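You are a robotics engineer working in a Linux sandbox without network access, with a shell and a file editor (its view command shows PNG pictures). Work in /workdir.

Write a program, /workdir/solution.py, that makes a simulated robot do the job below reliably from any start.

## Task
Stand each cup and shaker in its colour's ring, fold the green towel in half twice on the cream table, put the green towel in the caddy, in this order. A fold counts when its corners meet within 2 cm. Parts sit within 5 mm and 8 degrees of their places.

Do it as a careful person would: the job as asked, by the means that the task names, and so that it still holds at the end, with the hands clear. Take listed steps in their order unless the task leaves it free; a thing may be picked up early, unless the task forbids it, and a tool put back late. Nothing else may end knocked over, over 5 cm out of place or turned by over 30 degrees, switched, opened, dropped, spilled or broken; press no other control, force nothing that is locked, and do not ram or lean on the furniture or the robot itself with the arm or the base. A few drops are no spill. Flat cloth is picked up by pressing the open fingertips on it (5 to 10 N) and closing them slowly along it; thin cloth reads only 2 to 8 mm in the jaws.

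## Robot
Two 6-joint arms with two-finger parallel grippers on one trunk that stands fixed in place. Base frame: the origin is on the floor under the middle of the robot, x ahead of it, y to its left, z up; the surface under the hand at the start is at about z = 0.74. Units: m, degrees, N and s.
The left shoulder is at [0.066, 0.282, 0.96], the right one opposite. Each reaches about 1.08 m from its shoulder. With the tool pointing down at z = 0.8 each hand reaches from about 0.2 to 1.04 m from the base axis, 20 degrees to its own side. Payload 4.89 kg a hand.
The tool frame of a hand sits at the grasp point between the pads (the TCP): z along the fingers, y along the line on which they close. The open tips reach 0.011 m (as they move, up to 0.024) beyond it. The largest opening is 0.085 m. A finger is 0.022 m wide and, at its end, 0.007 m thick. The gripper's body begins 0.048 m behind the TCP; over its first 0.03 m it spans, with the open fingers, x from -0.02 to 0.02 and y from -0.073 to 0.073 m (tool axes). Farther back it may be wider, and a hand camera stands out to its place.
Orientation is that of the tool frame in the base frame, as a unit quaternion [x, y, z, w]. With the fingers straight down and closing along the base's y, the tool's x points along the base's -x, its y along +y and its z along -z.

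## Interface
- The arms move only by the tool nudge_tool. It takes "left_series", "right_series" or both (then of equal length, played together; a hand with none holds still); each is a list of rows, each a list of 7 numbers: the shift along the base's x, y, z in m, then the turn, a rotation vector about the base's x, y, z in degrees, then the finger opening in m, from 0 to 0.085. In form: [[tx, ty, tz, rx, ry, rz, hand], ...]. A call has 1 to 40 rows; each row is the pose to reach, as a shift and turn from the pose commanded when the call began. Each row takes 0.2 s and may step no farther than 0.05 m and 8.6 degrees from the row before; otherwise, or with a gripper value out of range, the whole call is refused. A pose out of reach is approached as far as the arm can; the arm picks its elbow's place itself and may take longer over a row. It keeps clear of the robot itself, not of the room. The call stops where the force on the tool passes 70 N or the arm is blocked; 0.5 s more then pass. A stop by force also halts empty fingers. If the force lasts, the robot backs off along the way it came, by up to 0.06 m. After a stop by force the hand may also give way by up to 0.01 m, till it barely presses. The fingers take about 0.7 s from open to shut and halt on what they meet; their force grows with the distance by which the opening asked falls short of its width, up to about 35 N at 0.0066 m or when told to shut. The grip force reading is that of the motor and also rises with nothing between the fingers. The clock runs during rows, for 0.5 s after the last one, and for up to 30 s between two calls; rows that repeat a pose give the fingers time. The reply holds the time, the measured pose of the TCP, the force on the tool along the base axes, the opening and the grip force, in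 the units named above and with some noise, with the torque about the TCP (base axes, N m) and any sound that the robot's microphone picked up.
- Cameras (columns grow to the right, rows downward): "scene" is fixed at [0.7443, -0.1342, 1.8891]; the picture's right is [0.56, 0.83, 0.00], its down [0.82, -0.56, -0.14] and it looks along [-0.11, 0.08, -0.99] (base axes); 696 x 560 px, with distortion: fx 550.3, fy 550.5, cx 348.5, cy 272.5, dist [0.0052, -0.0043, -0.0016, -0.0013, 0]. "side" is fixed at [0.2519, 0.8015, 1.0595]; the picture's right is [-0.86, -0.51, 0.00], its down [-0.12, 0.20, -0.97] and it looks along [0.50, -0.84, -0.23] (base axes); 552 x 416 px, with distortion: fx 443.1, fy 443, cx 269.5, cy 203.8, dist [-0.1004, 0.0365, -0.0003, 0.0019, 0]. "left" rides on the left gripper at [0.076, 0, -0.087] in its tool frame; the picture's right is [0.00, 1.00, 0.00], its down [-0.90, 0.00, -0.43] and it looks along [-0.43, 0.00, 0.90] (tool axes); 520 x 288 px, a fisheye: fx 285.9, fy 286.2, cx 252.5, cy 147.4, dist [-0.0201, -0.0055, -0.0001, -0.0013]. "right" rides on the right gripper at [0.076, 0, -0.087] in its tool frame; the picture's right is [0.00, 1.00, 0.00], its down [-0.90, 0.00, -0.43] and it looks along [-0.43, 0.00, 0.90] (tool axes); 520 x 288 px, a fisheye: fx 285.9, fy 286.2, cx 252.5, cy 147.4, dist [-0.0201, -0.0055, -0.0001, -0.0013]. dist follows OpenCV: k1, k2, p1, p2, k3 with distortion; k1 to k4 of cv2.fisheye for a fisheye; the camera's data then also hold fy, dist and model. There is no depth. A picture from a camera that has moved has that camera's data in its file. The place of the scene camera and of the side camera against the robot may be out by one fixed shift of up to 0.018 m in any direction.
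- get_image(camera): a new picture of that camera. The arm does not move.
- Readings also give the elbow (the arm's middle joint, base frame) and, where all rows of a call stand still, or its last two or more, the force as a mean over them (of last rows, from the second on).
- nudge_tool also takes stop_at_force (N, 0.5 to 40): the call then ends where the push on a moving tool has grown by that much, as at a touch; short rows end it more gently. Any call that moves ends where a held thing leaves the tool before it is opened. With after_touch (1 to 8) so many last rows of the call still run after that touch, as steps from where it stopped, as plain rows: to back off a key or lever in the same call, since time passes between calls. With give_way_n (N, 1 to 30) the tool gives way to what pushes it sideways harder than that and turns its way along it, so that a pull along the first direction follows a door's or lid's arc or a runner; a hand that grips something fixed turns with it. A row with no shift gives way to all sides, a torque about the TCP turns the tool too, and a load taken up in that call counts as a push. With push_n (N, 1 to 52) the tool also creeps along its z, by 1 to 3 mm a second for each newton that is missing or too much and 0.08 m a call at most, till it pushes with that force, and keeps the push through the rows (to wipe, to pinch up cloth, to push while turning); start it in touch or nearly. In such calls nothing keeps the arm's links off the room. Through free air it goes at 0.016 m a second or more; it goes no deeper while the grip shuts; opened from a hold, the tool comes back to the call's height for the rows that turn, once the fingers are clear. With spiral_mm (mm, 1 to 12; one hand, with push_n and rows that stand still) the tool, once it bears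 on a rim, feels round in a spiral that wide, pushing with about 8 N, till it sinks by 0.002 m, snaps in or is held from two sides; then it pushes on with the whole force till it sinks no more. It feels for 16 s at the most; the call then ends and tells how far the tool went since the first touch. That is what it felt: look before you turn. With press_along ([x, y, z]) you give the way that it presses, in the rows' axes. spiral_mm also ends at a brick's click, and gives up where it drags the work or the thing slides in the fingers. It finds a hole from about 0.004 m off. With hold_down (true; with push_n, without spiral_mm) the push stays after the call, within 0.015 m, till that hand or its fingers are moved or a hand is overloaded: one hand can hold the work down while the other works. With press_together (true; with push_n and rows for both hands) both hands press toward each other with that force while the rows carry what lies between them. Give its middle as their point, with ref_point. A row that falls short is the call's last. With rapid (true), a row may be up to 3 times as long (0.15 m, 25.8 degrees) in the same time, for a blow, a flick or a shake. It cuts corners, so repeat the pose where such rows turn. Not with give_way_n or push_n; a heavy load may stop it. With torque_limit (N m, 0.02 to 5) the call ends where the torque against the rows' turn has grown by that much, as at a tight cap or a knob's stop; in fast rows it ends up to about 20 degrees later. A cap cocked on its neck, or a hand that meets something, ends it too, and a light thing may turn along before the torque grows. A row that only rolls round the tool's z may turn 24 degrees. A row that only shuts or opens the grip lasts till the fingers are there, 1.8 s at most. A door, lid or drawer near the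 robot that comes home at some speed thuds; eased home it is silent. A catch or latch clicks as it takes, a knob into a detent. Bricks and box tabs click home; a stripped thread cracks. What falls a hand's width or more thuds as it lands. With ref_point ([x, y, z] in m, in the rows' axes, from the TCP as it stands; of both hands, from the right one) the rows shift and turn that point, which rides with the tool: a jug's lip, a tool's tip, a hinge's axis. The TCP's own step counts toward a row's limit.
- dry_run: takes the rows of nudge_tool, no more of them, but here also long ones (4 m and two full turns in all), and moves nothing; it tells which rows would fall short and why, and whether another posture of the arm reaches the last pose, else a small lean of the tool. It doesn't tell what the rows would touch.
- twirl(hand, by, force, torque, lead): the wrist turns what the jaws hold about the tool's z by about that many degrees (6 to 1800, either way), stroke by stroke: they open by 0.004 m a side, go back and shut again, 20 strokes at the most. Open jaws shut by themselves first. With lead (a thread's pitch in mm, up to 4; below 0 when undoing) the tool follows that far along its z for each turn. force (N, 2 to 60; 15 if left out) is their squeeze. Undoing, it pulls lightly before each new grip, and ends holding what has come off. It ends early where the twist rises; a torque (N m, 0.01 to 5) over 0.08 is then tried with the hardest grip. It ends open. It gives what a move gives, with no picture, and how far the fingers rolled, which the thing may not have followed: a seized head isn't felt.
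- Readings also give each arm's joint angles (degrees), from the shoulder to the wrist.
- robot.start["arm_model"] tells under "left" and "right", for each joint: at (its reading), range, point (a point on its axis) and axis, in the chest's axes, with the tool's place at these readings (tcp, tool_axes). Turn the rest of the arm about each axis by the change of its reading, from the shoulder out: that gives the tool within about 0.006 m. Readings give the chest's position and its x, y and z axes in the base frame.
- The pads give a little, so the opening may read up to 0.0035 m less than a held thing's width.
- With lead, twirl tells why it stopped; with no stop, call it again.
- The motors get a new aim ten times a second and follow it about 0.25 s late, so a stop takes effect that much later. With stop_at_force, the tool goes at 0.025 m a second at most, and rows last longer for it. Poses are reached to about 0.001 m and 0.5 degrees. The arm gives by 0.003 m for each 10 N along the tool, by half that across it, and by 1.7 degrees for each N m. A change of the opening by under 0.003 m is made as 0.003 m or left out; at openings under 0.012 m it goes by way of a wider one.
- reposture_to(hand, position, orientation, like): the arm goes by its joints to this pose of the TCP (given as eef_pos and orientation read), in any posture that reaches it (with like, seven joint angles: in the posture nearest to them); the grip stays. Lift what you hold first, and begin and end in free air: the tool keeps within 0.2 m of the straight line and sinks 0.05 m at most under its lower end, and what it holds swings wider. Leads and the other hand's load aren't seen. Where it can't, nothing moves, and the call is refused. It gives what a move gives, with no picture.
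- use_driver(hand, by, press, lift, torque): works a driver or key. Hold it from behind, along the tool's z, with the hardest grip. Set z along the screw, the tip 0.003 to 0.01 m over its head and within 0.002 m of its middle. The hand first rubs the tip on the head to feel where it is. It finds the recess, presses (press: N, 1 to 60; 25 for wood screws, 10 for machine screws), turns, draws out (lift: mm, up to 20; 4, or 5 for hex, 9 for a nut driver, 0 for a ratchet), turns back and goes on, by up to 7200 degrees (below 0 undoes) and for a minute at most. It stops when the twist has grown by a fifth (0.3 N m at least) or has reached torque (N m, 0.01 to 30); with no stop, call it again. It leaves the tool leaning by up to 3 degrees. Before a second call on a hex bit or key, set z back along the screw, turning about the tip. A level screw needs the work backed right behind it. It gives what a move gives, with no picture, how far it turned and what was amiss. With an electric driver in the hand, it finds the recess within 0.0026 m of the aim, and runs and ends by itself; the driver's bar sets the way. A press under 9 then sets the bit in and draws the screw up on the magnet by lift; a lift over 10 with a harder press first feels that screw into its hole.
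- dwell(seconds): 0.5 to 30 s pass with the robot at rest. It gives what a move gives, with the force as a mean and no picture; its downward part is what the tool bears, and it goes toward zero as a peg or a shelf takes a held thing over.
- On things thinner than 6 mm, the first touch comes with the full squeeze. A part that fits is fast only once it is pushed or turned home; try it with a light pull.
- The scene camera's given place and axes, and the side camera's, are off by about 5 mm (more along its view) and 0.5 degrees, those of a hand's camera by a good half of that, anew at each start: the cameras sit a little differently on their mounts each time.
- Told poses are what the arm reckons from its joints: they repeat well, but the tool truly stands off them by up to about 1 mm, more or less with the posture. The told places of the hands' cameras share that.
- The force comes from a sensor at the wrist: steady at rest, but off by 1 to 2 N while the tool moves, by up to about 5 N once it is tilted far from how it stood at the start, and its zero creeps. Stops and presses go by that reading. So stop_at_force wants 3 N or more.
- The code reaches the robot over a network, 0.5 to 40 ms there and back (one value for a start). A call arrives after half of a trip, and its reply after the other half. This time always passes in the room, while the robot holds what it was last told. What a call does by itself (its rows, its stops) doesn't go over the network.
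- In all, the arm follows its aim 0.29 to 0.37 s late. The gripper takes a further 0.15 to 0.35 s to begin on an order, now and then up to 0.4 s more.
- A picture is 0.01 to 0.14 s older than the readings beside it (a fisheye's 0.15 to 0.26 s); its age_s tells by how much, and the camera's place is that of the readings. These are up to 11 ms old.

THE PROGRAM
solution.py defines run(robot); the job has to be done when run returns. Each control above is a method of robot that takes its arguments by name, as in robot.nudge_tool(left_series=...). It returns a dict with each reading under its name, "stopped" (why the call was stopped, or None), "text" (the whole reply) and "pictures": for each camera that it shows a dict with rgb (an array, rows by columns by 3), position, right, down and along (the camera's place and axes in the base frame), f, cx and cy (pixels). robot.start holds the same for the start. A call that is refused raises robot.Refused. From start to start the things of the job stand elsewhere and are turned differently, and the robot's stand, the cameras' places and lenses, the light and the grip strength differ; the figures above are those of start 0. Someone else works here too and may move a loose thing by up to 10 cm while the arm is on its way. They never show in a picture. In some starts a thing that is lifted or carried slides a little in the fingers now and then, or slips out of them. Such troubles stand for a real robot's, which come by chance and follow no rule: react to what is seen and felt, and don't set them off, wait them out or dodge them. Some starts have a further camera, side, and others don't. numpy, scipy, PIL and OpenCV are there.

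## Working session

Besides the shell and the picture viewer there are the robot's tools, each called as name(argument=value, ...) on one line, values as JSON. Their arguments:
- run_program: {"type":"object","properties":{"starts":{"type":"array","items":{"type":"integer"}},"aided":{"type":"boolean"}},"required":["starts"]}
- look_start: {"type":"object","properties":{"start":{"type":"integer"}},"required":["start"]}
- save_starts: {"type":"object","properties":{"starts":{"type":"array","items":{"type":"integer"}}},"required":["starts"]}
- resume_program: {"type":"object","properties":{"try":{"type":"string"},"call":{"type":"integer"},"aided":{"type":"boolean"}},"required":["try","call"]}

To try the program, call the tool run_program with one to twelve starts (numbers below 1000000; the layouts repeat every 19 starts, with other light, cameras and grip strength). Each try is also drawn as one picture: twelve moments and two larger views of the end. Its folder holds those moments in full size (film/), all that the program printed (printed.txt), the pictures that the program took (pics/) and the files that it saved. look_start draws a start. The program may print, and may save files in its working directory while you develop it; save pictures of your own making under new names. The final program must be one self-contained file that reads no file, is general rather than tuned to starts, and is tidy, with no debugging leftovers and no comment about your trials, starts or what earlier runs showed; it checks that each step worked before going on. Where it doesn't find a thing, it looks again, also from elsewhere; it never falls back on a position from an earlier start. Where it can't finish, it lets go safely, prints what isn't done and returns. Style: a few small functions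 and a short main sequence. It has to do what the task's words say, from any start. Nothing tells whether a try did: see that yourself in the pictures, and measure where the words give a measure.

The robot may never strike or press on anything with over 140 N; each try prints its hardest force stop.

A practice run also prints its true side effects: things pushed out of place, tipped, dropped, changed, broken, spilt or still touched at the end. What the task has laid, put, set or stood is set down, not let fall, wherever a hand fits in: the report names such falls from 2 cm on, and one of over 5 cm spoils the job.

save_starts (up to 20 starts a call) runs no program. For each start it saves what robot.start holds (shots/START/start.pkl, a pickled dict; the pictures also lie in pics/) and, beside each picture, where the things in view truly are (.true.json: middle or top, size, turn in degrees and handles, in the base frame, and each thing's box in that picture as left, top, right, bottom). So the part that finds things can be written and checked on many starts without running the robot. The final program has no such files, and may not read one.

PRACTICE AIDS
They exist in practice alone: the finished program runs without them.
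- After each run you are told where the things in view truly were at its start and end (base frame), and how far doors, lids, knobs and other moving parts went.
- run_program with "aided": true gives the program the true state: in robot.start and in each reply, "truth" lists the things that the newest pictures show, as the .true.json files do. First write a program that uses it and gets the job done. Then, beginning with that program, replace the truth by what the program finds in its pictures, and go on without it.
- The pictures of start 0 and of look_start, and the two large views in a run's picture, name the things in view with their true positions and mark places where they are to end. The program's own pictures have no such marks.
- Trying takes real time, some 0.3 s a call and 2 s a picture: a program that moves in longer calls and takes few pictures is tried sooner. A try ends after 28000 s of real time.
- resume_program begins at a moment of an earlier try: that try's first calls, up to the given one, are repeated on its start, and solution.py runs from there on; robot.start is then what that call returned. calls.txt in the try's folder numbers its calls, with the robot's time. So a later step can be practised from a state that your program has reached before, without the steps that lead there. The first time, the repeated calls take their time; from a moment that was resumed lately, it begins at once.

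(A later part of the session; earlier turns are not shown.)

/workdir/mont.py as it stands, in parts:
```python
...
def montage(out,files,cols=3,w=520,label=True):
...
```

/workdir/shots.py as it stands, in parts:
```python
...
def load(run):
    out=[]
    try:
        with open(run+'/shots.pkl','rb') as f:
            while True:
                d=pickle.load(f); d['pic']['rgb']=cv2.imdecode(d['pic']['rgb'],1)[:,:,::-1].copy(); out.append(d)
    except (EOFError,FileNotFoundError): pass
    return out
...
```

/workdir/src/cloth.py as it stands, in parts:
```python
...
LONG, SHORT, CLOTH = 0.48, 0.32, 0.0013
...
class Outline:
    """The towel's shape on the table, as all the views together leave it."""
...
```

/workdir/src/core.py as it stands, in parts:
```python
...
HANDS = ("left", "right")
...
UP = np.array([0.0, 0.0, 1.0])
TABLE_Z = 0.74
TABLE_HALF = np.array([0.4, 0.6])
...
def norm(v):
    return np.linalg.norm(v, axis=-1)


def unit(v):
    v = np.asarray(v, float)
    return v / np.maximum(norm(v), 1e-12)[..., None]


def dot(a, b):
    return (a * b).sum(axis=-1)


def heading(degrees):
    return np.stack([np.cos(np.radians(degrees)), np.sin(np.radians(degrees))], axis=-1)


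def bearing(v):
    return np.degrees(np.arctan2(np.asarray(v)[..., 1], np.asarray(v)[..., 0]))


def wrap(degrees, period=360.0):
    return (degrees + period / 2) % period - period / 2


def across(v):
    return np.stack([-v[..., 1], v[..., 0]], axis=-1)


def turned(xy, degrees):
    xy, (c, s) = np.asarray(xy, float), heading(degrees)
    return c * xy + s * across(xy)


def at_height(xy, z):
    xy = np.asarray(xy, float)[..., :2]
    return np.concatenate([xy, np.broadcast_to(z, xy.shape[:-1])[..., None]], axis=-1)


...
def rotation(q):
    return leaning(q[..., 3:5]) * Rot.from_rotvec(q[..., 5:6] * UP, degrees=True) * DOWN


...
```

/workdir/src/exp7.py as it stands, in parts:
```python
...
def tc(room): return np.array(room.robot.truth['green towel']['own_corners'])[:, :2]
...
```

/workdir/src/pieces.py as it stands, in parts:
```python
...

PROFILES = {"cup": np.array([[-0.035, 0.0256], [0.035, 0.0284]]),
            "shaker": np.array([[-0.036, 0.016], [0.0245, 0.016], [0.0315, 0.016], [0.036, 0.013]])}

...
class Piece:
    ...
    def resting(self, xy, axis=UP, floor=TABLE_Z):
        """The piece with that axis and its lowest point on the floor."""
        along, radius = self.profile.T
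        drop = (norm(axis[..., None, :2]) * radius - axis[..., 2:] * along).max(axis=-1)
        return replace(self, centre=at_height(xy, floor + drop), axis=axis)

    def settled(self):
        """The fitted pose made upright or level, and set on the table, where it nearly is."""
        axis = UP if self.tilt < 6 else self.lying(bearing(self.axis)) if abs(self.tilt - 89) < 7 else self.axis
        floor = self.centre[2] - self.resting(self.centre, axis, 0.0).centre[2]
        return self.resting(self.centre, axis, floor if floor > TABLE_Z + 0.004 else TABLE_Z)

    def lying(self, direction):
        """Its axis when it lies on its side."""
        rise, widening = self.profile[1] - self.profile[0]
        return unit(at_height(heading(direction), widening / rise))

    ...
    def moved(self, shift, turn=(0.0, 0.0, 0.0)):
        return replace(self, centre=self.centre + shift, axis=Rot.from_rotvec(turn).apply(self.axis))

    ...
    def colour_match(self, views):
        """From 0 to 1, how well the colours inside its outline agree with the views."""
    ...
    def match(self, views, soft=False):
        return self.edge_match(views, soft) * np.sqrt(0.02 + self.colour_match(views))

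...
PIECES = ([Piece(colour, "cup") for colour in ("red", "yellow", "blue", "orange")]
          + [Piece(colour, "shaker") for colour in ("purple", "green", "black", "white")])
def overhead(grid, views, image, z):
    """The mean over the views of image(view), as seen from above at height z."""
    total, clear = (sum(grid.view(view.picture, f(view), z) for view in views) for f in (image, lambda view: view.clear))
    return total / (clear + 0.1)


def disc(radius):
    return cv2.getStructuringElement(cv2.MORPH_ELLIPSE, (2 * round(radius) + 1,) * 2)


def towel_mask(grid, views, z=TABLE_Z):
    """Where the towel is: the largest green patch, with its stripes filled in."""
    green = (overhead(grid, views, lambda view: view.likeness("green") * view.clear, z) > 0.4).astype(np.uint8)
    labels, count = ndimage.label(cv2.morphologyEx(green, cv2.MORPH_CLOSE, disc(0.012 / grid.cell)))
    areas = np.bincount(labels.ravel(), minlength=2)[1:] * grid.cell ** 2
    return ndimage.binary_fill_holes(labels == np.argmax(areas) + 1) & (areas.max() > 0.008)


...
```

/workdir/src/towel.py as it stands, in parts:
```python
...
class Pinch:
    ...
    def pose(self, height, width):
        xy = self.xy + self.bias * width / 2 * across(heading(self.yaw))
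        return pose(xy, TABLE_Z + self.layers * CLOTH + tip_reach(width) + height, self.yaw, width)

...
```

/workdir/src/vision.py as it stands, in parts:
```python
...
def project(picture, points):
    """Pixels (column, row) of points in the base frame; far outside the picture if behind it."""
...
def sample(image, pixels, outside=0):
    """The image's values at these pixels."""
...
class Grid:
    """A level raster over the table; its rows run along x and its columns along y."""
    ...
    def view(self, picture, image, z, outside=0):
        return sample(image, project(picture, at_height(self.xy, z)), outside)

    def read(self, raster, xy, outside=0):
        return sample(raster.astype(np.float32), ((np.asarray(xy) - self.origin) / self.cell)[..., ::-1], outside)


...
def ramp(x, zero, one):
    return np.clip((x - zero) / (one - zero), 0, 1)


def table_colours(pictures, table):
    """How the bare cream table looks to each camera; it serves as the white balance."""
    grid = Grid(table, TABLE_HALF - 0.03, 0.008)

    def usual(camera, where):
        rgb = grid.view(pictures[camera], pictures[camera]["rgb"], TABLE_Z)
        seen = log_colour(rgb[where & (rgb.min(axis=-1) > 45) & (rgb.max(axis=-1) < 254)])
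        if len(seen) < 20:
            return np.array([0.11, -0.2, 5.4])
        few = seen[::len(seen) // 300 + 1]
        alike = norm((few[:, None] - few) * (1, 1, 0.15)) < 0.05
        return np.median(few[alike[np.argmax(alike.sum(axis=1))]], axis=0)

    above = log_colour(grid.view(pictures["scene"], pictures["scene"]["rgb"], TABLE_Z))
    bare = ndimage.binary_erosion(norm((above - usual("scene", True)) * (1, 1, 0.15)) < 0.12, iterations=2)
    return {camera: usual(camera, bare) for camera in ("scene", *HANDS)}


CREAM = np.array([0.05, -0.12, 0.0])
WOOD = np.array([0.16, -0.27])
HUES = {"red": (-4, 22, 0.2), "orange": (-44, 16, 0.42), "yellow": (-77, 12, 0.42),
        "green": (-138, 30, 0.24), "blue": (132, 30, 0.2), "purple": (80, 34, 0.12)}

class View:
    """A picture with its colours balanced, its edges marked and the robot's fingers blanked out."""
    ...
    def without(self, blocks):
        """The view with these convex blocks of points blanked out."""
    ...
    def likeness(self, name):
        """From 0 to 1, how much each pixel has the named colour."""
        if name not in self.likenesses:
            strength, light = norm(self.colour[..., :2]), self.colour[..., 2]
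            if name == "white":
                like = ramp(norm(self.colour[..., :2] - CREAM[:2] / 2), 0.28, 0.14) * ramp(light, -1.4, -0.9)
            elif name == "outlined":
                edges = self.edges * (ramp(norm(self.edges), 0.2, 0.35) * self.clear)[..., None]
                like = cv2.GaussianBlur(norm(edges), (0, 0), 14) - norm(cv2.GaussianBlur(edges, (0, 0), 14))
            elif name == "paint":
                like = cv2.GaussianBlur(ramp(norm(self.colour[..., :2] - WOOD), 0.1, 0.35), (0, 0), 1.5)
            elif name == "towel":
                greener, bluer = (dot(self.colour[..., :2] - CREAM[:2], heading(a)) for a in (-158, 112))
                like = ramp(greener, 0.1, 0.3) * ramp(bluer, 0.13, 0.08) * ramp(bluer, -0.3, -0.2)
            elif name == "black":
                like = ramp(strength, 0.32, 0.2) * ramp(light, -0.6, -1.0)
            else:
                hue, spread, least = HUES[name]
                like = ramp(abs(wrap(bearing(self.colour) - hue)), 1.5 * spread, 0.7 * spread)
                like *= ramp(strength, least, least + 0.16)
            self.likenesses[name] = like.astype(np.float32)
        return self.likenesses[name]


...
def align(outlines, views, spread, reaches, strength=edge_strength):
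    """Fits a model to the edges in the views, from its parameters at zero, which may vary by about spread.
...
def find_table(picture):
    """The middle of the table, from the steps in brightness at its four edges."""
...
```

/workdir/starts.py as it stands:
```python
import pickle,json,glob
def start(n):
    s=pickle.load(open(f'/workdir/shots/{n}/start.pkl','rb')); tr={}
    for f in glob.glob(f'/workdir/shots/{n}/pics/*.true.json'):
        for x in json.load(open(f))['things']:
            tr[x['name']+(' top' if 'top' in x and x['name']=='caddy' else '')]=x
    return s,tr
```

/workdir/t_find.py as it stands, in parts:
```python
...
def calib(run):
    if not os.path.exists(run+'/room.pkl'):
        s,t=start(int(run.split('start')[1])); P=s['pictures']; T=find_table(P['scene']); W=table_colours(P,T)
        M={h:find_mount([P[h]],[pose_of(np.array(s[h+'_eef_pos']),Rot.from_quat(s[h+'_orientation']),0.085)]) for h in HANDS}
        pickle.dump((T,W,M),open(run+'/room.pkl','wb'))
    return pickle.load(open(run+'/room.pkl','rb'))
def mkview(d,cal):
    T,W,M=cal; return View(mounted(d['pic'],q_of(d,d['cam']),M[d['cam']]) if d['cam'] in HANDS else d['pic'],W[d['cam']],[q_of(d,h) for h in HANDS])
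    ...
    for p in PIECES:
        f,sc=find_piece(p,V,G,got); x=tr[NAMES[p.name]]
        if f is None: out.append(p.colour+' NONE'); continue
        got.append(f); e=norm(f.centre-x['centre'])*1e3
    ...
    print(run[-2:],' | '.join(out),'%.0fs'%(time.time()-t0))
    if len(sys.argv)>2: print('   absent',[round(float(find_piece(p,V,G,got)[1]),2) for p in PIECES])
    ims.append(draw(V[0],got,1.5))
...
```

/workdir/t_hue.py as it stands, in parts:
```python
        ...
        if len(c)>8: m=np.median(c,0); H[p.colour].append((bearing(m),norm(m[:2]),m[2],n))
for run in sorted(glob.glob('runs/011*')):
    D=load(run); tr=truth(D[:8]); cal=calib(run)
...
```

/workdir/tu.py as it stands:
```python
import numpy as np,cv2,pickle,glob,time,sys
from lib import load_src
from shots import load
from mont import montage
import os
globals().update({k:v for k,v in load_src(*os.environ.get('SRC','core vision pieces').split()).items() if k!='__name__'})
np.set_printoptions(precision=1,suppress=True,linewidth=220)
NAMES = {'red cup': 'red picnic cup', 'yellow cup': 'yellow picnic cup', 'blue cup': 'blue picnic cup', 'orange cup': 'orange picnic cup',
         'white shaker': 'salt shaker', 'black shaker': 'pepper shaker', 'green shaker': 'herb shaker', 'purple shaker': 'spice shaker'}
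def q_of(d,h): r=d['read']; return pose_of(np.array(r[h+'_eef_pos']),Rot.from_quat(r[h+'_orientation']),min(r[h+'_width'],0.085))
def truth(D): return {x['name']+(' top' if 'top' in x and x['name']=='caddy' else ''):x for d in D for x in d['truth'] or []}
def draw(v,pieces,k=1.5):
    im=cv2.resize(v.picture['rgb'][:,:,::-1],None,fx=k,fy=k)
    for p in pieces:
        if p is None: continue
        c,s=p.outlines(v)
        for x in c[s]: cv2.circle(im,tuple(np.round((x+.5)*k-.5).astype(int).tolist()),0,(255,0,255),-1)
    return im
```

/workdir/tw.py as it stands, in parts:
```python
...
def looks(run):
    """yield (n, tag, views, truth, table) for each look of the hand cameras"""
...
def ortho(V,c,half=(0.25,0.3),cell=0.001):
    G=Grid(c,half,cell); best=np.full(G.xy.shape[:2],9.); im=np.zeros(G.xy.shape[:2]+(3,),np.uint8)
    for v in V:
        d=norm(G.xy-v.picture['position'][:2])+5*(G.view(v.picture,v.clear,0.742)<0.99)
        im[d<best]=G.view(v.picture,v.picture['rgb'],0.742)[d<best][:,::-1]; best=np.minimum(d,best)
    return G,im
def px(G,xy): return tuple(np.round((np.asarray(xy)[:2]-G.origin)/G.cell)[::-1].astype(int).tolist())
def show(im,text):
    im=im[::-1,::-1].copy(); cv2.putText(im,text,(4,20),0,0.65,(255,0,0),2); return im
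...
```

```bash
cd /workdir && python3 - <<'E'
import re
s=open('src/vision.py').read()
s=s.replace('''HUES = {"red": (-4, 22, 0.2), "orange": (-44, 16, 0.42), "yellow": (-77, 12, 0.42),
        "green": (-138, 30, 0.24), "blue": (132, 30, 0.2), "purple": (80, 34, 0.12)}''','''HUES = {"red": (-3, 12, 0.25), "orange": (-40, 19, 0.4), "yellow": (-77, 12, 0.4),
        "green": (-140, 26, 0.3), "blue": (132, 28, 0.2), "purple": (76, 30, 0.14)}''')
s=s.replace("ramp(light, -0.6, -1.0)","ramp(light, -0.7, -1.1)")
open('src/vision.py','w').write(s)
s=open('src/pieces.py').read()
a=s.index("    def settled(self):"); b=s.index("    def lying(self")
s=s[:a]+'''    def settled(self):
        """The fitted pose made upright or level, and set on the table, where it nearly is."""
        axis = UP if self.tilt < 7 else self.lying(bearing(self.axis)) if abs(self.tilt - 89) < 7 else self.axis
        floor = self.centre[2] - self.resting(self.centre, axis, 0.0).centre[2]
        return self.resting(self.centre, axis, floor if floor > TABLE_Z + 0.002 else TABLE_Z)

'''+s[b:]
a=s.index("def towel_mask")
s=s[:a]+'''def towel_mask(grid, views, z):
    """Where the towel is: the largest green patch, with its stripes filled in."""
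    green = (overhead(grid, views, lambda view: view.likeness("towel") * view.clear, z) > 0.4).astype(np.uint8)
    labels, count = ndimage.label(cv2.morphologyEx(green, cv2.MORPH_CLOSE, disc(0.012 / grid.cell)))
    areas = np.bincount(labels.ravel(), minlength=2)[1:] * grid.cell ** 2
    return ndimage.binary_fill_holes(labels == np.argmax(areas) + 1) & (areas.max() > 0.008)


def likely_spots(cue, views, grid, area, count):
    """Places within the area where that cue stands out."""
    like = overhead(grid, views, lambda view: view.likeness(cue) * view.clear, TABLE_Z + 0.028)
    blob = (ndimage.gaussian_filter(like, 2.5) - 0.6 * ndimage.gaussian_filter(like, 7)) * area
    peaks = (blob == ndimage.maximum_filter(blob, 7)) & (blob > max(0.004, 0.15 * blob.max()))
    return list(grid.xy[peaks][np.argsort(-blob[peaks])[:count]])


def rough_poses(piece, views, spot):
    """The best few of many standing, leaning and lying poses near that spot, with their scores."""
    axes = np.vstack([UP, unit(at_height(heading(np.arange(0, 360, 45)), 3.7)), piece.lying(np.arange(0, 360, 15))])
    offsets = Grid((0, 0), 0.021, 0.006).xy.reshape(-1, 2)
    a, o, floor = (v.ravel() for v in np.meshgrid(range(len(axes)), range(len(offsets)), (0.003, 0.028)))
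    guess = piece.resting(spot + offsets[o], axes[a], TABLE_Z + floor)
    likely = np.argsort(-guess.colour_match(views) - (a == 0) + 0.1 * (floor > 0.01))[:2400 if piece.colour == "white" else 900]
    guess = replace(guess, centre=guess.centre[likely], axis=guess.axis[likely])
    score = guess.match(views, soft=True)
    for _ in range(3):
        i = np.argmax(score)
        yield score[i], replace(guess, centre=guess.centre[i], axis=guess.axis[i])
        score[(guess.axis @ guess.axis[i] > 0.9) & (norm(guess.centre - guess.centre[i]) < 0.012)] = -1


def refitted(piece, views):
    """The piece, and a lying one also end for end, moved onto the edges in the views: the best score and pose."""
    guesses = [piece] + [replace(piece, axis=piece.axis * (-1, -1, 1))] * int(piece.tilt > 60)
    fits = [guess.fitted(views, 0.005 * np.eye(3), 0.08 * np.eye(3)) for guess in guesses]
    return max(((fit.match(views), fit.settled()) for fit in fits), key=lambda found: found[0])


def find_piece(piece, views, grid, others):
    """The score and pose of the piece's best fit to the views on that grid."""
    views = [view.without([other.cloud() for other in others]) for view in views]
    towel = towel_mask(grid, views, TABLE_Z + 0.015)
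    cue = "outlined" if piece.colour == "white" else piece.colour
    spots = likely_spots(cue, views, grid, ~towel, 4) + likely_spots(cue, views, grid, towel, 3)
    spots += likely_spots("outlined", views, grid, ~towel, 8)[4 * (cue == "outlined"):] * (piece.kind == "shaker")

    def ranked(found):
        crowded = any(norm(found[1].centre - other.centre) < 0.028 for other in others)
        on_towel = piece.colour in ("green", "white", "black") and grid.read(towel, found[1].centre[:2]) > 0.5
        return found[0] * (0.0 if crowded else 0.65 if on_towel else 1.0)

    rough = sorted((found for spot in spots for found in rough_poses(piece, views, spot)), key=ranked, reverse=True)
    again = [found for _, guess in rough[:4] for found in rough_poses(piece, views, guess.centre[:2])]
    fits = [refitted(guess, views) for _, guess in rough[:4] + sorted(again, key=ranked, reverse=True)[:5]]
    return max([(0.0, piece)] + [(ranked(found), found[1]) for found in fits], key=lambda found: found[0])
'''
open('src/pieces.py','w').write(s)
s=open('t_find.py').read()
s=s.replace("f,sc=find_piece","sc,f=find_piece").replace("if f is None","if not sc").replace("got)[1])","got)[0])")
open('t_find.py','w').write(s)
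E
cat > src/caddy.py <<'E'


# ---------------------------------------------------------------- the caddy

CADDY_HALF = np.array([0.18, 0.155])
CADDY_FLOOR, PLATE_Z, CADDY_TOP = 0.746, 0.77, 0.776
COMPARTMENT = np.array([-0.062, 0.0])
RINGS = np.array([(x, y) for x in (0.1398, 0.0757) for y in (0.105, 0.035, -0.035, -0.105)])
RING_KINDS = ["cup"] * 4 + ["shaker"] * 4
RING_INNER, RING_OUTER = np.repeat([0.029, 0.0175], 4), np.repeat([0.0344, 0.0224], 4)


@dataclass(frozen=True, eq=False)
class Caddy:
    """The caddy's place; its own x runs from the compartment to the plate with the rings."""
    centre: np.ndarray
    yaw: float

    def world(self, xy):
        return self.centre + turned(xy, self.yaw)

    def circles(self, radii):
        return at_height(self.world(RINGS[:, None] + radii[:, None, None] * heading(np.arange(0, 361, 10))), PLATE_Z)

    def cloud(self):
        xy = Grid((0, 0), CADDY_HALF, 0.005).xy.reshape(-1, 2)
        wall = (abs(xy) > CADDY_HALF - 0.007).any(axis=1)
        return at_height(self.world(xy), np.where(wall, CADDY_TOP, PLATE_Z))[wall | (xy[:, 0] > 0.048)]

    def fitted(self, views):
        """The caddy moved onto the rings in the views, and the share of their rims that agree."""
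        def place(x):
            return Caddy(self.centre + x[:2], self.yaw + x[2])

        def outlines(x, view, radii):
            curves = project(view.picture, np.concatenate([place(x).circles(r) for r in radii]))
            return curves, np.ones(curves.shape[:2], bool)

        rough = align(lambda x, view: outlines(x, view, [(RING_INNER + RING_OUTER) / 2]), views, (0.004, 0.004, 1.0),
                      (9, 6, 4), lambda view, pixels, _: sample(view.likeness("paint"), pixels))[0]
        fine, agreement = align(lambda x, view: outlines(rough + x, view, [RING_OUTER]), views, (0.002, 0.002, 0.5), (3, 2, 2))
        return place(rough + fine), agreement

    def ring_numbers(self, view):
        """Which ring has the colour of each piece."""
        colours = np.median(sample(view.colour, project(view.picture, self.circles((RING_INNER + RING_OUTER) / 2))), axis=1)
        strength, light = norm(colours[:, :2]), colours[:, 2]
        misfits = [abs(wrap(bearing(colours) - HUES[p.colour][0])) / 90 - strength if p.colour in HUES
                   else strength + (light if p.colour == "black" else -light) for p in PIECES]
        other_kind = np.array([[p.kind != kind for kind in RING_KINDS] for p in PIECES])
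        return dict(zip((p.name for p in PIECES), linear_sum_assignment(np.array(misfits) + 100 * other_kind)[1]))


def find_caddy(views, grid, yaws):
    """The best place on the grid for a wooden box with painted rings."""
    paint = overhead(grid, views, lambda view: (view.likeness("paint") - 0.2) * view.clear, PLATE_Z)
    around, found = Grid((0, 0), 0.24, grid.cell).xy, []
    for yaw in yaws:
        xy = turned(around, -yaw)
        off_ring = (norm(xy[:, :, None] - RINGS) - (RING_INNER + RING_OUTER) / 2).min(axis=-1)
        inside = (abs(xy) < CADDY_HALF).all(axis=-1)
        template = np.where(abs(off_ring) < 0.004, 3.0, np.where(off_ring < 0, 0.0, -1.0 * inside))
        score = cv2.filter2D(paint, -1, template.astype(np.float32), borderType=cv2.BORDER_CONSTANT)
        found.append((score.max(), Caddy(grid.xy.reshape(-1, 2)[np.argmax(score)], yaw)))
    return max(found, key=lambda f: f[0])[1]
E
cat > t_cad.py <<'E'
import os; os.environ['SRC']='core vision pieces caddy'
from t_find import *
np.set_printoptions(precision=2)
out=[]
for n in range(39):
    s,t=start(n); P=s['pictures']; T=find_table(P['scene']); W=table_colours(P,T); t0=time.time()
    c=find_caddy([View(P['scene'],W['scene'])],Grid(T,TABLE_HALF,0.004),np.arange(-180,180,6)); e=c.centre-np.array(t['cream table']['top'][:2])-(0.065,-0.39)
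    out.append('%d:%.0f/%.0f'%(n,norm(e)*1e3,c.yaw))
print(*out,time.time()-t0)
for run in sorted(glob.glob('runs/011*')):
    D=load(run); tr=truth(D[:9]); cal=calib(run); C=np.array(tr['cream table']['top'][:2])+(0.065,-0.39)
    v=[mkview(d,cal) for d in D if d['tag']=='survey' and d['cam']=='right'][0]
    c=find_caddy([v],Grid(C+(0.02,0.01),0.3,0.004),np.arange(-8,9,3)); f,q=c.fitted([v])
    print(run[-2:],(c.centre-C)*1e3,c.yaw,(f.centre-C)*1e3,'%.2f %.2f'%(f.yaw,q),list(map(int,f.ring_numbers(v).values())))
    for d in D:
        if 'held' in d['tag'] and d['cam']=='right':
            p=[p for p in PIECES if p.name in d['tag']][0]; x=truth([d]).get(NAMES[p.name]); q=q_of(d,'right')
            if x is None or norm(np.array(x['centre'])-q[:3])>0.04: continue
            v=mkview(d,cal); R=rotation(q); tp=replace(p,centre=np.array(x['centre']),axis=UP); res=[]
            for k in (-1,1):
                g=tp.moved(R.apply([0.002*k,0,0.002]),R.apply([0,0.03*k,0]))
                h=g.fitted([v],R.apply(np.diag([0.003,0.0005,0.003])),R.apply([(0,0.04,0)]))
                res+=[R.inv().apply(h.centre-0.035*h.axis-tp.centre+0.035*UP)*1e3,'t%.1f m%.2f'%(h.tilt,h.match([v]))]
            f2,q2=f.fitted([v.without([h.cloud()])]); k=f.ring_numbers(mkview([d for d in D if d['tag']=='survey' and d['cam']=='right'][0],cal))[p.name]
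            print('   ',p.colour[:3],'lean %.0f tilt'%norm(q[3:5]),x['tilt'],*res,'ring',R.inv().apply(at_height(f2.world(RINGS[k])-C-RINGS[k],0))[:2]*1e3,'%.2f'%q2)
E
python3 t_find.py '011*' a; python3 t_cad.py
```

```text
19 red 0.50 e2 t0/0 | yel 0.44 e4 t0/0 | blu 0.64 e1 t17/14 | ora 0.41 e2 t0/0 | pur 0.35 e1 t0/0 | gre 0.31 e2 t0/0 | bla 0.38 e1 t0/0 | whi 0.40 e1 t90/90 10s
   absent [0.0, 0.01, 0.0, 0.06, 0.04, 0.16, 0.16, 0.1]
21 red 0.53 e4 t0/0 | yel 0.47 e2 t0/0 | blu 0.56 e2 t0/0 | ora 0.42 e4 t9/0!! | pur 0.38 e0 t0/0 | gre 0.39 e4 t0/0 | bla 0.47 e3 t0/0 | whi 0.38 e1 t0/0 10s
   absent [0.0, 0.02, 0.0, 0.13, 0.03, 0.14, 0.09, 0.21]
22 red 0.67 e2 t19/16 | yel 0.55 e2 t20/17 | blu 0.71 e5 t0/0 | ora 0.49 e8 t0/0!! | pur 0.49 e3 t90/90 | gre 0.39 e3 t90/90 | bla 0.48 e4 t0/0 | whi 0.41 e5 t0/0 10s
   absent [0.0, 0.01, 0.0, 0.08, 0.03, 0.16, 0.09, 0.18]
25 red 0.59 e3 t0/0 | yel 0.46 e9 t0/0!! | blu 0.61 e4 t0/0 | ora 0.52 e5 t0/0 | pur 0.40 e3 t0/0 | gre 0.41 e5 t0/0 | bla 0.46 e4 t0/0 | whi 0.32 e5 t0/0 9s
   absent [0.0, 0.01, 0.0, 0.06, 0.04, 0.13, 0.12, 0.13]
30 red 0.66 e3 t0/0 | yel 0.49 e9 t0/0!! | blu 0.66 e3 t0/0 | ora 0.45 e8 t0/0!! | pur 0.26 e10 t14/0!! | gre 0.34 e4 t0/0 | bla 0.47 e4 t0/0 | whi 0.40 e3 t90/90 10s
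   absent [0.0, 0.03, 0.0, 0.11, 0.03, 0.14, 0.13, 0.09]
32 red 0.57 e4 t0/0 | yel 0.62 e3 t20/17 | blu 0.69 e4 t0/0 | ora 0.48 e8 t0/0!! | pur 0.36 e8 t0/0!! | gre 0.42 e6 t0/0 | bla 0.36 e3 t90/90 | whi 0.36 e9 t0/0!! 10s
   absent [0.0, 0.02, 0.0, 0.07, 0.03, 0.11, 0.19, 0.2]
34 red 0.49 e4 t0/0 | yel 0.45 e4 t0/0 | blu 0.58 e2 t0/0 | ora 0.44 e6 t0/0 | pur 0.49 e1 t90/90 | gre 0.33 e2 t0/0 | bla 0.56 e2 t90/90 | whi 0.36 e3 t0/0 11s
   absent [0.0, 0.02, 0.0, 0.07, 0.04, 0.16, 0.07, 0.16]
35 red 0.58 e5 t0/0 | yel 0.50 e5 t0/0 | blu 0.60 e4 t0/0 | ora 0.51 e5 t0/0 | pur 0.34 e5 t0/0 | gre 0.47 e4 t0/0 | bla 0.53 e2 t0/0 | whi 0.38 e1 t0/0 9s
   absent [0.0, 0.03, 0.0, 0.1, 0.03, 0.15, 0.08, 0.12]
0:14/0 1:105/-180 2:12/0 3:94/144 4:46/168 5:12/0 6:8/0 7:13/0 8:11/0 9:24/0 10:13/0 11:80/138 12:10/0 13:18/0 14:19/0 15:104/114 16:19/0 17:14/0 18:22/0 19:19/0 20:22/0 21:97/174 22:8/0 23:67/120 24:15/0 25:23/0 26:16/0 27:79/138 28:21/0 29:11/0 30:24/0 31:19/0 32:17/0 33:28/0 34:21/0 35:21/0 36:78/102 37:120/174 38:69/120 0.45102739334106445
19 [ 0. -2.] 1 [-1.43 -0.5 ] 0.13 0.99 [0, 1, 2, 3, 7, 6, 5, 4]
    bla lean 0 tilt 0 [-0.6  -0.02  3.53] t1.5 m0.41 [ 4.69 -0.03  1.44] t4.3 m0.33 ring [0.93 0.39] 1.00
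21 [ 0. -2.] 1 [0.68 1.31] -0.25 0.99 [0, 1, 2, 3, 7, 6, 5, 4]
    ora lean 30 tilt 0 [1.12 0.46 0.46] t0.2 m0.45 [1.2  0.47 0.42] t0.1 m0.45 ring [1.23 0.81] 0.99
    whi lean 0 tilt 0 [-0.31  0.2   3.07] t0.7 m0.41 [-0.13  0.18  3.02] t0.8 m0.42 ring [0.57 0.99] 0.95
22 [ 0. -6.] 1 [ 0.   -1.88] 0.20 0.99 [0, 1, 2, 3, 7, 6, 5, 4]
    ora lean 30 tilt 0 [ 1.19  0.01 -0.24] t0.5 m0.46 [ 1.41  0.02 -0.45] t0.8 m0.45 ring [0.85 0.45] 1.00
    whi lean 0 tilt 0 [-1.27  0.36  2.12] t0.9 m0.36 [3.86 0.4  0.91] t4.5 m0.30 ring [ 0.07 -0.48] 0.95
    bla lean 0 tilt 0 [-1.69  0.2   3.92] t1.3 m0.17 [ 0.31 -0.27  2.42] t1.9 m0.14 ring [0.3  0.19] 0.86
25 [-4. -2.] 1 [-1.88  0.7 ] -0.11 0.99 [0, 1, 2, 3, 7, 6, 5, 4]
    ora lean 23 tilt 1 [ 1.81  0.3  -0.75] t0.3 m0.43 [ 2.1   0.29 -0.9 ] t0.2 m0.43 ring [1.73 0.07] 0.99
    whi lean 0 tilt 0 [0.81 0.77 1.73] t1.0 m0.44 [0.99 0.78 1.68] t1.1 m0.45 ring [1.33 0.48] 0.95
    bla lean 0 tilt 0 [-0.9   0.83  3.53] t1.5 m0.28 [0.36 0.58 2.7 ] t2.0 m0.25 ring [1.28 0.49] 0.87
30 [ 0. -2.] 1 [0.09 0.16] 0.19 0.99 [0, 1, 2, 3, 7, 6, 5, 4]
    ora lean 38 tilt 0 [ 0.83 -0.14 -1.72] t0.6 m0.51 [ 0.96 -0.13 -1.7 ] t0.9 m0.51 ring [0.28 0.71] 1.00
    whi lean 0 tilt 0 [-0.29 -0.43  1.23] t0.9 m0.46 [ 6.36  0.   -0.62] t5.4 m0.43 ring [-0.31 -0.75] 0.90
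    bla lean 8 tilt 0 [-1.39  0.14  2.33] t1.3 m0.40 [ 4.8   0.23 -0.57] t4.6 m0.32 ring [-0.27  0.62] 0.86
32 [ 0. -6.] 1 [-0.79 -1.43] -0.33 0.99 [0, 1, 2, 3, 7, 6, 5, 4]
    ora lean 30 tilt 0 [0.67 0.41 0.88] t0.1 m0.52 [0.73 0.38 0.88] t0.2 m0.52 ring [0.4  0.77] 0.99
    whi lean 0 tilt 0 [-1.35 -0.21  2.39] t1.2 m0.44 [4.99 0.1  0.64] t5.4 m0.41 ring [-0.23 -1.08] 0.97
    bla lean 0 tilt 0 [-2.45  0.25  3.2 ] t1.1 m0.28 [4.69 0.26 0.51] t4.9 m0.28 ring [ 0.15 -0.5 ] 0.87
34 [ 0. -2.] 1 [-0.73  0.48] -0.13 0.99 [0, 1, 2, 3, 7, 6, 5, 4]
35 [-4. -2.] 1 [-1.84 -0.16] 0.19 0.99 [0, 1, 2, 3, 7, 6, 5, 4]
    ora lean 38 tilt 0 [0.99 0.05 0.02] t0.0 m0.44 [ 1.57  0.05 -1.  ] t1.3 m0.46 ring [1.09 0.44] 0.99
    whi lean 0 tilt 1 [-0.12 -0.38  2.29] t1.1 m0.33 [6.42 0.01 0.52] t5.5 m0.34 ring [1.28 0.47] 0.92
    bla lean 8 tilt 0 [-0.57 -0.02  3.38] t1.7 m0.27 [-0.36 -0.02  3.33] t1.9 m0.27 ring [1.09 0.2 ] 0.85
```

```bash
cd /workdir && cat > t_dims2.py <<'E'
import os; os.environ['SRC']='core vision pieces caddy'
from t_find import *
np.set_printoptions(precision=2)
R=dict(cup=[],shaker=[])
for run in sorted(glob.glob('runs/011*')):
    D=load(run); cal=calib(run)
    for d in D:
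        if any(k in d['tag'] for k in ('held','hover')) and d['cam'] in HANDS:
            p=[p for p in PIECES if p.name in d['tag']][0]; x=truth([d]).get(NAMES[p.name]); q=q_of(d,d['cam'])
            if x is None or norm(np.array(x['centre'])-q[:3])>0.14 or x['tilt']>0: continue
            v=mkview(d,cal); P0=PROFILES[p.kind].copy(); tp=replace(p,centre=np.array(x['centre']),axis=UP); n=P0.size
            def outl(x,view):
                PROFILES[p.kind]=P0+x[:n].reshape(-1,2); o=tp.moved(at_height(x[n:],0)).outlines(view); PROFILES[p.kind]=P0; return o
            sol,ql=align(outl,[v],[0.001]*n+[0.0007]*2,(4,3,2,2))
            f=tp.fitted([v],0.004*np.eye(3),np.zeros((0,3)))
            R[p.kind].append(np.r_[d['tag'].endswith('held'),sol*1e3,ql,(f.centre-tp.centre)[2]*1e3])
for k,v in R.items():
    v=np.array(v)
    for h in (0,1): w=v[v[:,0]==h]; print(k,'held' if h else 'hover',len(w),np.median(w[:,1:],0),'\n     sd',w[:,1:].std(0))
print([ (k,v) for k,v in truth(D).items() if 'salt' in k or 'red' in k])
E
python3 t_dims2.py
```

```text
cup hover 16 [ 0.08  1.52 -0.48  0.12 -0.44 -0.08  0.96 -0.05] 
     sd [0.22 0.76 0.51 0.18 0.31 0.45 0.04 1.79]
cup held 13 [ 0.5   1.98 -0.36 -0.36  0.04  0.04  0.97  2.02] 
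     sd [0.28 0.59 0.61 0.41 0.29 0.29 0.06 3.47]
shaker hover 27 [-0.08 -0.18  0.09  0.03 -0.39 -0.14  0.17  0.08 -0.28 -0.28  0.88 -0.35] 
     sd [0.16 0.46 0.27 0.32 0.37 0.28 0.37 0.31 0.44 0.42 0.06 1.68]
shaker held 23 [ 0.07  0.1   0.36 -0.33  0.46 -0.41 -0.61 -0.38  0.08 -0.2   0.9  -0.9 ] 
     sd [0.3  0.21 0.21 0.31 0.31 0.16 0.34 0.11 0.45 0.46 0.07 1.44]
[('red picnic cup', {'name': 'red picnic cup', 'centre': [0.808, 0.441, 0.783], 'size': [0.057, 0.056, 0.07], 'yaw': -93.0, 'tilt': 0, 'foot_top_z': [0.748, 0.818]}), ('salt shaker', {'name': 'salt shaker', 'centre': [0.829, -0.274, 0.782], 'size': [0.032, 0.032, 0.072], 'yaw': 119.0, 'tilt': 0, 'foot_top_z': [0.746, 0.818]})]
```

```bash
cd /workdir && python3 - <<'E'
s=open('src/pieces.py').read()
s=s.replace("[[-0.035, 0.0256], [0.035, 0.0284]]","[[-0.035, 0.0272], [0.035, 0.0283]]").replace("[[-0.036, 0.016], [0.0245, 0.016], [0.0315, 0.016], [0.036, 0.013]]","[[-0.036, 0.016], [0.0247, 0.0158], [0.0316, 0.0157], [0.036, 0.0128]]")
a=s.index("def refitted"); b=s.index("def find_piece")
s=s[:a]+'''def refitted(piece, views):
    """The score and pose of the piece moved onto the edges in the views; it may turn out upright, or end for end."""
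    shifts, turns = 0.005 * np.eye(3), 0.08 * np.eye(3)
    fits = [piece.fitted(views, shifts, turns)]
    if piece.tilt > 60:
        fits.append(replace(fits[0], axis=fits[0].axis * (-1, -1, 1)).fitted(views, shifts, turns))
    elif piece.tilt < 25:
        fits.append(replace(piece, axis=UP).fitted(views, shifts, 0 * turns))
    score, best = max(((fit.match(views) * (0.92 if fit.tilt else 1), fit) for fit in fits), key=lambda found: found[0])
    return score, best.settled()


'''+s[b:]
open('src/pieces.py','w').write(s)
s=open('src/caddy.py').read()
a=s.index("def find_caddy")
s=s[:a]+'''def find_caddy(views, grid, yaws):
    """The best place on the grid for a wooden box with painted rings."""
    wood = overhead(grid, views, lambda view: view.likeness("wood") * view.clear, PLATE_Z)
    paint = overhead(grid, views, lambda view: view.likeness("paint") * view.clear, PLATE_Z)
    paint = cv2.morphologyEx(paint, cv2.MORPH_TOPHAT, disc(0.036 / grid.cell))
    around, found = Grid((0, 0), 0.28, grid.cell).xy, []
    for yaw in yaws:
        xy = turned(around, -yaw)
        off_ring = abs(norm(xy[:, :, None] - RINGS) - (RING_INNER + RING_OUTER) / 2).min(axis=-1)
        beyond = (abs(xy) - CADDY_HALF).max(axis=-1)
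        box, rings = (beyond < 0) - 0.5 * (beyond < 0.03), 8.0 * (off_ring < 0.004)
        score = sum(cv2.filter2D(image, -1, template, borderType=cv2.BORDER_CONSTANT) for image, template in ((wood, box), (paint, rings)))
        found.append((score.max(), Caddy(grid.xy.reshape(-1, 2)[np.argmax(score)], yaw)))
    return max(found, key=lambda f: f[0])[1]
'''
open('src/caddy.py','w').write(s)
s=open('src/vision.py').read()
s=s.replace('''            elif name == "towel":
                greener, bluer = (dot(self.colour[..., :2] - CREAM[:2], heading(a)) for a in (-158, 112))
''','''            elif name == "wood":
                like = ramp(norm(self.colour[..., :2] - WOOD), 0.16, 0.08)
            elif name == "board":
                like = ramp(greener, 0.1, 0.2) * ramp(bluer, 0.09, 0.13) * ramp(bluer, 0.3, 0.24)
            elif name == "towel":
''').replace('''            if name == "white":
''','''            greener, bluer = (dot(self.colour[..., :2] - CREAM[:2], heading(a)) for a in (-158, 112))
            if name == "white":
''')
open('src/vision.py','w').write(s)
s=open('src/cloth.py').read()
s+='''
    def corners(self):
        """Where its four straight sides meet, counterclockwise and starting with a longer side."""
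        box = cv2.boxPoints(cv2.minAreaRect(self.rim.astype(np.float32))).astype(float)
        box = np.roll(box, int(norm(box[1] - box[0]) < norm(box[2] - box[1])), axis=0)
        normals, levels = [], []
        for a, b in zip(box, np.roll(box, -1, axis=0)):
            along, inside = (self.rim - a) @ unit(b - a), (self.rim - a) @ across(unit(b - a))
            side = self.rim[(inside < 0.05) & (abs(along - norm(b - a) / 2) < 0.38 * norm(b - a))]
            line = cv2.fitLine(1000 * (side if len(side) > 9 else np.array([a, b])), cv2.DIST_L1, 0, 0.01, 0.01).ravel()
            normals.append(across(line[:2]))
            levels.append(normals[-1] @ line[2:] / 1000)
        return np.array([np.linalg.lstsq([normals[i - 1], normals[i]], [levels[i - 1], levels[i]])[0] for i in range(4)], float)

    def flaws(self, long, short):
        """How much is missing at each corner, and by how much each side differs from that of such a rectangle."""
        corners = self.corners()
        return cKDTree(self.points).query(corners)[0], norm(np.roll(corners, -1, axis=0) - corners) - (long, short, long, short)

    def stripe_near(self, xy, inward):
        """The middle of the stripe that runs inward from near that point."""
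        offsets = np.arange(-0.02, 0.0201, 0.001)
        band = xy + offsets[:, None, None] * across(inward) + np.linspace(-0.008, 0.016, 13)[:, None] * inward
        pale = ndimage.gaussian_filter1d(1 - self.grid.read(self.green, band).mean(axis=1), 3)
        return xy + offsets[np.argmax(pale)] * across(inward)
'''
open('src/cloth.py','w').write(s)
E
cat > t_flat.py <<'E'
from tw import *
np.set_printoptions(precision=0)
for run in sorted(glob.glob('runs/'+sys.argv[1])):
    for n,tag,cams,views,tr,T in looks(run):
        t=tr.get('green towel')
        if cams!=['left','right'] or t is None or t['lies_open']<0.85: continue
        o=Outline(views(),T); c=o.corners(); tc=np.array(t['own_corners'])[:,:2]; tc=tc[norm(c[:,None]-tc).argmin(1)]; d,sides=o.flaws(LONG,SHORT)
        st=[]
        for a,b in (c[:2],c[2:]):
            inw=across(unit(b-a)); m=(a+b)/2+0.018*inw; st.append((o.stripe_near(m,inw)-m)@unit(c[1]-c[0]))
        print(run.split('start')[1],n,'area %.2f open %.2f'%(o.area/LONG/SHORT,t['lies_open']),'true',norm(tc-c)*1e3,'miss',d*1e3,'sides',sides*1e3,'stripe',np.array(st)*1e3)
E
python3 t_find.py '011*' a; python3 t_cad.py | grep -v "^   " | head -3; python3 t_flat.py '013*'
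```

```text
19 red 0.49 e2 t0/0 | yel 0.42 e5 t0/0 | blu 0.56 e2 t16/14 | ora 0.41 e4 t0/0 | pur 0.37 e1 t0/0 | gre 0.30 e1 t0/0 | bla 0.38 e2 t0/0 | whi 0.37 e1 t90/90 12s
   absent [0.0, 0.01, 0.0, 0.05, 0.04, 0.14, 0.15, 0.09]
21 red 0.52 e2 t0/0 | yel 0.44 e1 t0/0 | blu 0.51 e3 t0/0 | ora 0.41 e1 t0/0 | pur 0.40 e0 t0/0 | gre 0.39 e3 t0/0 | bla 0.47 e3 t0/0 | whi 0.39 e1 t0/0 12s
   absent [0.0, 0.01, 0.0, 0.14, 0.02, 0.13, 0.09, 0.2]
22 red 0.61 e3 t18/16 | yel 0.50 e3 t18/17 | blu 0.67 e5 t0/0 | ora 0.50 e8 t0/0!! | pur 0.45 e3 t90/90 | gre 0.36 e3 t90/90 | bla 0.48 e4 t0/0 | whi 0.42 e5 t0/0 12s
   absent [0.0, 0.01, 0.0, 0.05, 0.03, 0.15, 0.08, 0.18]
25 red 0.56 e4 t0/0 | yel 0.49 e7 t0/0!! | blu 0.58 e5 t0/0 | ora 0.49 e6 t0/0!! | pur 0.40 e3 t0/0 | gre 0.41 e6 t0/0 | bla 0.45 e4 t0/0 | whi 0.34 e5 t0/0 12s
   absent [0.0, 0.01, 0.0, 0.05, 0.04, 0.17, 0.11, 0.12]
30 red 0.64 e3 t0/0 | yel 0.47 e4 t0/0 | blu 0.63 e3 t0/0 | ora 0.45 e5 t0/0 | pur 0.24 e10 t14/0!! | gre 0.33 e4 t0/0 | bla 0.47 e4 t0/0 | whi 0.37 e3 t90/90 12s
   absent [0.0, 0.02, 0.0, 0.09, 0.03, 0.13, 0.12, 0.08]
32 red 0.58 e5 t0/0 | yel 0.55 e4 t18/17 | blu 0.66 e4 t0/0 | ora 0.48 e8 t0/0!! | pur 0.37 e6 t0/0!! | gre 0.43 e6 t0/0 | bla 0.33 e3 t90/90 | whi 0.39 e9 t0/0!! 12s
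   absent [0.0, 0.01, 0.0, 0.05, 0.03, 0.1, 0.11, 0.23]
34 red 0.48 e4 t0/0 | yel 0.45 e4 t0/0 | blu 0.55 e3 t0/0 | ora 0.44 e5 t0/0 | pur 0.45 e1 t90/90 | gre 0.34 e2 t0/0 | bla 0.52 e2 t90/90 | whi 0.36 e3 t0/0 13s
   absent [0.0, 0.01, 0.0, 0.05, 0.04, 0.15, 0.06, 0.15]
35 red 0.57 e3 t0/0 | yel 0.47 e3 t0/0 | blu 0.56 e4 t0/0 | ora 0.49 e5 t0/0 | pur 0.35 e5 t0/0 | gre 0.45 e4 t0/0 | bla 0.52 e2 t0/0 | whi 0.37 e1 t0/0 12s
   absent [0.0, 0.04, 0.0, 0.1, 0.03, 0.14, 0.08, 0.12]
0:14/0 1:23/0 2:12/0 3:17/0 4:16/0 5:12/0 6:8/0 7:13/0 8:11/0 9:24/0 10:13/0 11:18/0 12:10/0 13:18/0 14:19/0 15:11/0 16:19/0 17:14/0 18:22/0 19:19/0 20:22/0 21:9/0 22:8/0 23:15/0 24:15/0 25:22/0 26:16/0 27:20/0 28:21/0 29:11/0 30:21/0 31:19/0 32:17/0 33:28/0 34:21/0 35:21/0 36:5/0 37:19/0 38:21/0 0.5205919742584229
19 [ 0. -2.] 1 [-1.43 -0.5 ] 0.13 0.99 [0, 1, 2, 3, 7, 6, 5, 4]
21 [ 0. -2.] 1 [0.68 1.31] -0.25 0.99 [0, 1, 2, 3, 7, 6, 5, 4]
1 62 area 0.89 open 0.88 true [54. 21.  3.  4.] miss [10.  0.  7.  1.] sides [-21. -21. -11. -33.] stripe [4. 0.]
1 79 area 1.02 open 0.99 true [141.   5.   2. 352.] miss [  0.   1.   5. 295.] sides [-342.   11.  321.  417.] stripe [-11.  20.]
1 96 area 0.98 open 0.96 true [ 6. 13.  2.  7.] miss [ 1. 12.  6.  9.] sides [-20.  -2.  -4.   5.] stripe [9. 8.]
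1 147 area 0.98 open 0.97 true [ 5.  3.  4. 16.] miss [8. 6. 1. 3.] sides [ -3.   8. -34.   5.] stripe [5. 0.]
1 164 area 0.99 open 0.96 true [ 5.  4.  9. 15.] miss [ 5.  2. 11.  6.] sides [-14.   7. -17.   4.] stripe [15.  3.]
12 63 area 0.88 open 0.86 true [56. 23.  6.  4.] miss [6. 1. 5. 5.] sides [-26. -16.  -7. -42.] stripe [5. 4.]
12 81 area 1.00 open 0.96 true [ 3.  4.  3. 61.] miss [ 1.  3.  1. 37.] sides [-9. 14. -5.  2.] stripe [4. 8.]
12 99 area 0.97 open 0.94 true [17. 17.  4. 23.] miss [ 4. 13.  6. 20.] sides [-35.   9.  -4.  -4.] stripe [-2.  5.]
12 117 area 0.99 open 0.97 true [18.  6. 10.  7.] miss [ 3. 10. 11. 10.] sides [-37.   5.   2.  12.] stripe [6. 9.]
12 153 area 0.92 open 0.89 true [ 8. 19. 16.  9.] miss [ 9. 17.  0. 17.] sides [ -8. -12. -52.   4.] stripe [ 7. 20.]
12 171 area 1.00 open 0.97 true [ 3.  7.  5. 27.] miss [ 1.  4.  7. 23.] sides [-15.  12. -13.   7.] stripe [8. 3.]
15 136 area 1.00 open 0.98 true [10.  2.  7.  9.] miss [ 7. 10.  1.  6.] sides [ -4.  10. -21.   7.] stripe [-9. -8.]
15 153 area 0.91 open 0.90 true [ 8. 47. 34.  9.] miss [ 3.  1. 12. 10.] sides [-87.  10. -34.   7.] stripe [11.  8.]
6 184 area 0.98 open 0.96 true [ 6. 25. 19.  6.] miss [ 6. 20.  0.  1.] sides [ -3.   6. -37.   6.] stripe [ 4. 16.]
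8 98 area 1.01 open 0.99 true [ 8. 11.  7.  5.] miss [4. 1. 8. 6.] sides [-18.   4.  -6.  12.] stripe [7. 8.]
8 134 area 1.01 open 0.98 true [ 8.  7. 11.  6.] miss [ 1.  1. 12.  8.] sides [-25.  13.  -2.   4.] stripe [7. 9.]
9 121 area 1.01 open 0.98 true [ 5.  5. 37.  4.] miss [ 1.  7. 32.  2.] sides [-9. 12. -5.  6.] stripe [5. 8.]
9 155 area 1.00 open 0.97 true [12. 15.  8.  6.] miss [ 6. 12.  6.  8.] sides [-21.  19.  -7.  -0.] stripe [-0.  8.]
9 176 area 0.96 open 0.94 true [ 2. 17. 15. 17.] miss [ 4. 13.  1.  3.] sides [ -5.  -1. -21. -11.] stripe [ 5. 12.]
```

```bash
cd /workdir && cat > t_stripe.py <<'E'
from tw import *
np.set_printoptions(precision=0)
ims=[]
for run in sorted(glob.glob('runs/013*')):
    for n,tag,cams,views,tr,T in looks(run):
        t=tr.get('green towel')
        if cams!=['left','right'] or t is None or t['lies_open']<0.97: continue
        V=views(); o=Outline(V,T); c=np.array(t['own_corners'])[:,:2]
        a,b=(c[0]+c[3])/2,(c[1]+c[2])/2; u=unit(b-a); s=np.arange(-0.02,0.5,0.001)
        band=a+s[:,None,None]*u+np.linspace(-0.05,0.05,20)[:,None]*across(u); g=o.grid.read(o.green,band).mean(1)
        e=s[1:][np.diff(g>0.5)]*1e3
        print(run.split('start')[1],n,'dir %.0f len %.0f'%(bearing(u),norm(b-a)*1e3),'ends',e[[0,-1]],'stripes',(e[1:-1:2]+e[2:-1:2])/2 if len(e)%2==0 else e)
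        if len(ims)<6:
            G,im=ortho(V,o.centre,(0.21,0.28))
            for k,p in enumerate(c): cv2.circle(im,px(G,p),4,[(0,0,255),(0,255,255),(255,0,0),(255,0,255)][k],2)
            ims.append(show(im,run.split('start')[1]+'#%d'%n))
montage('v/o.png',ims,3,560)
E
python3 t_stripe.py
```

```text
1 79 dir -90 len 461 ends [-11. 462.] stripes [ 33.  81. 131. 179. 230. 281. 330. 379. 429.]
1 147 dir -89 len 469 ends [  8. 470.] stripes [ 46.  92. 140. 189. 239. 291. 340. 388. 437.]
12 117 dir -94 len 452 ends [-13. 453.] stripes [ 31.  79. 128. 176. 227. 275. 322. 370. 419.]
12 171 dir -90 len 471 ends [  1. 470.] stripes [ 44.  92. 142. 190. 242. 290. 338. 387. 437.]
15 136 dir 92 len 460 ends [ -4. 470.] stripes [ 41.  90. 139. 189. 244. 292. 340. 388. 437.]
8 98 dir -97 len 466 ends [ -4. 467.] stripes [ 40.  87. 136. 185. 238. 289. 338. 385. 433.]
8 134 dir -93 len 469 ends [  0. 471.] stripes [ 44.  93. 143. 192. 246. 294. 342. 390. 438.]
9 121 dir -95 len 462 ends [  0. 477.] stripes [ 44.  92. 142. 191. 246. 295. 344. 393. 443.]
9 155 dir -90 len 458 ends [ -3. 464.] stripes [ 37.  85. 133. 181. 224. 234. 283. 332. 380. 430.]
```

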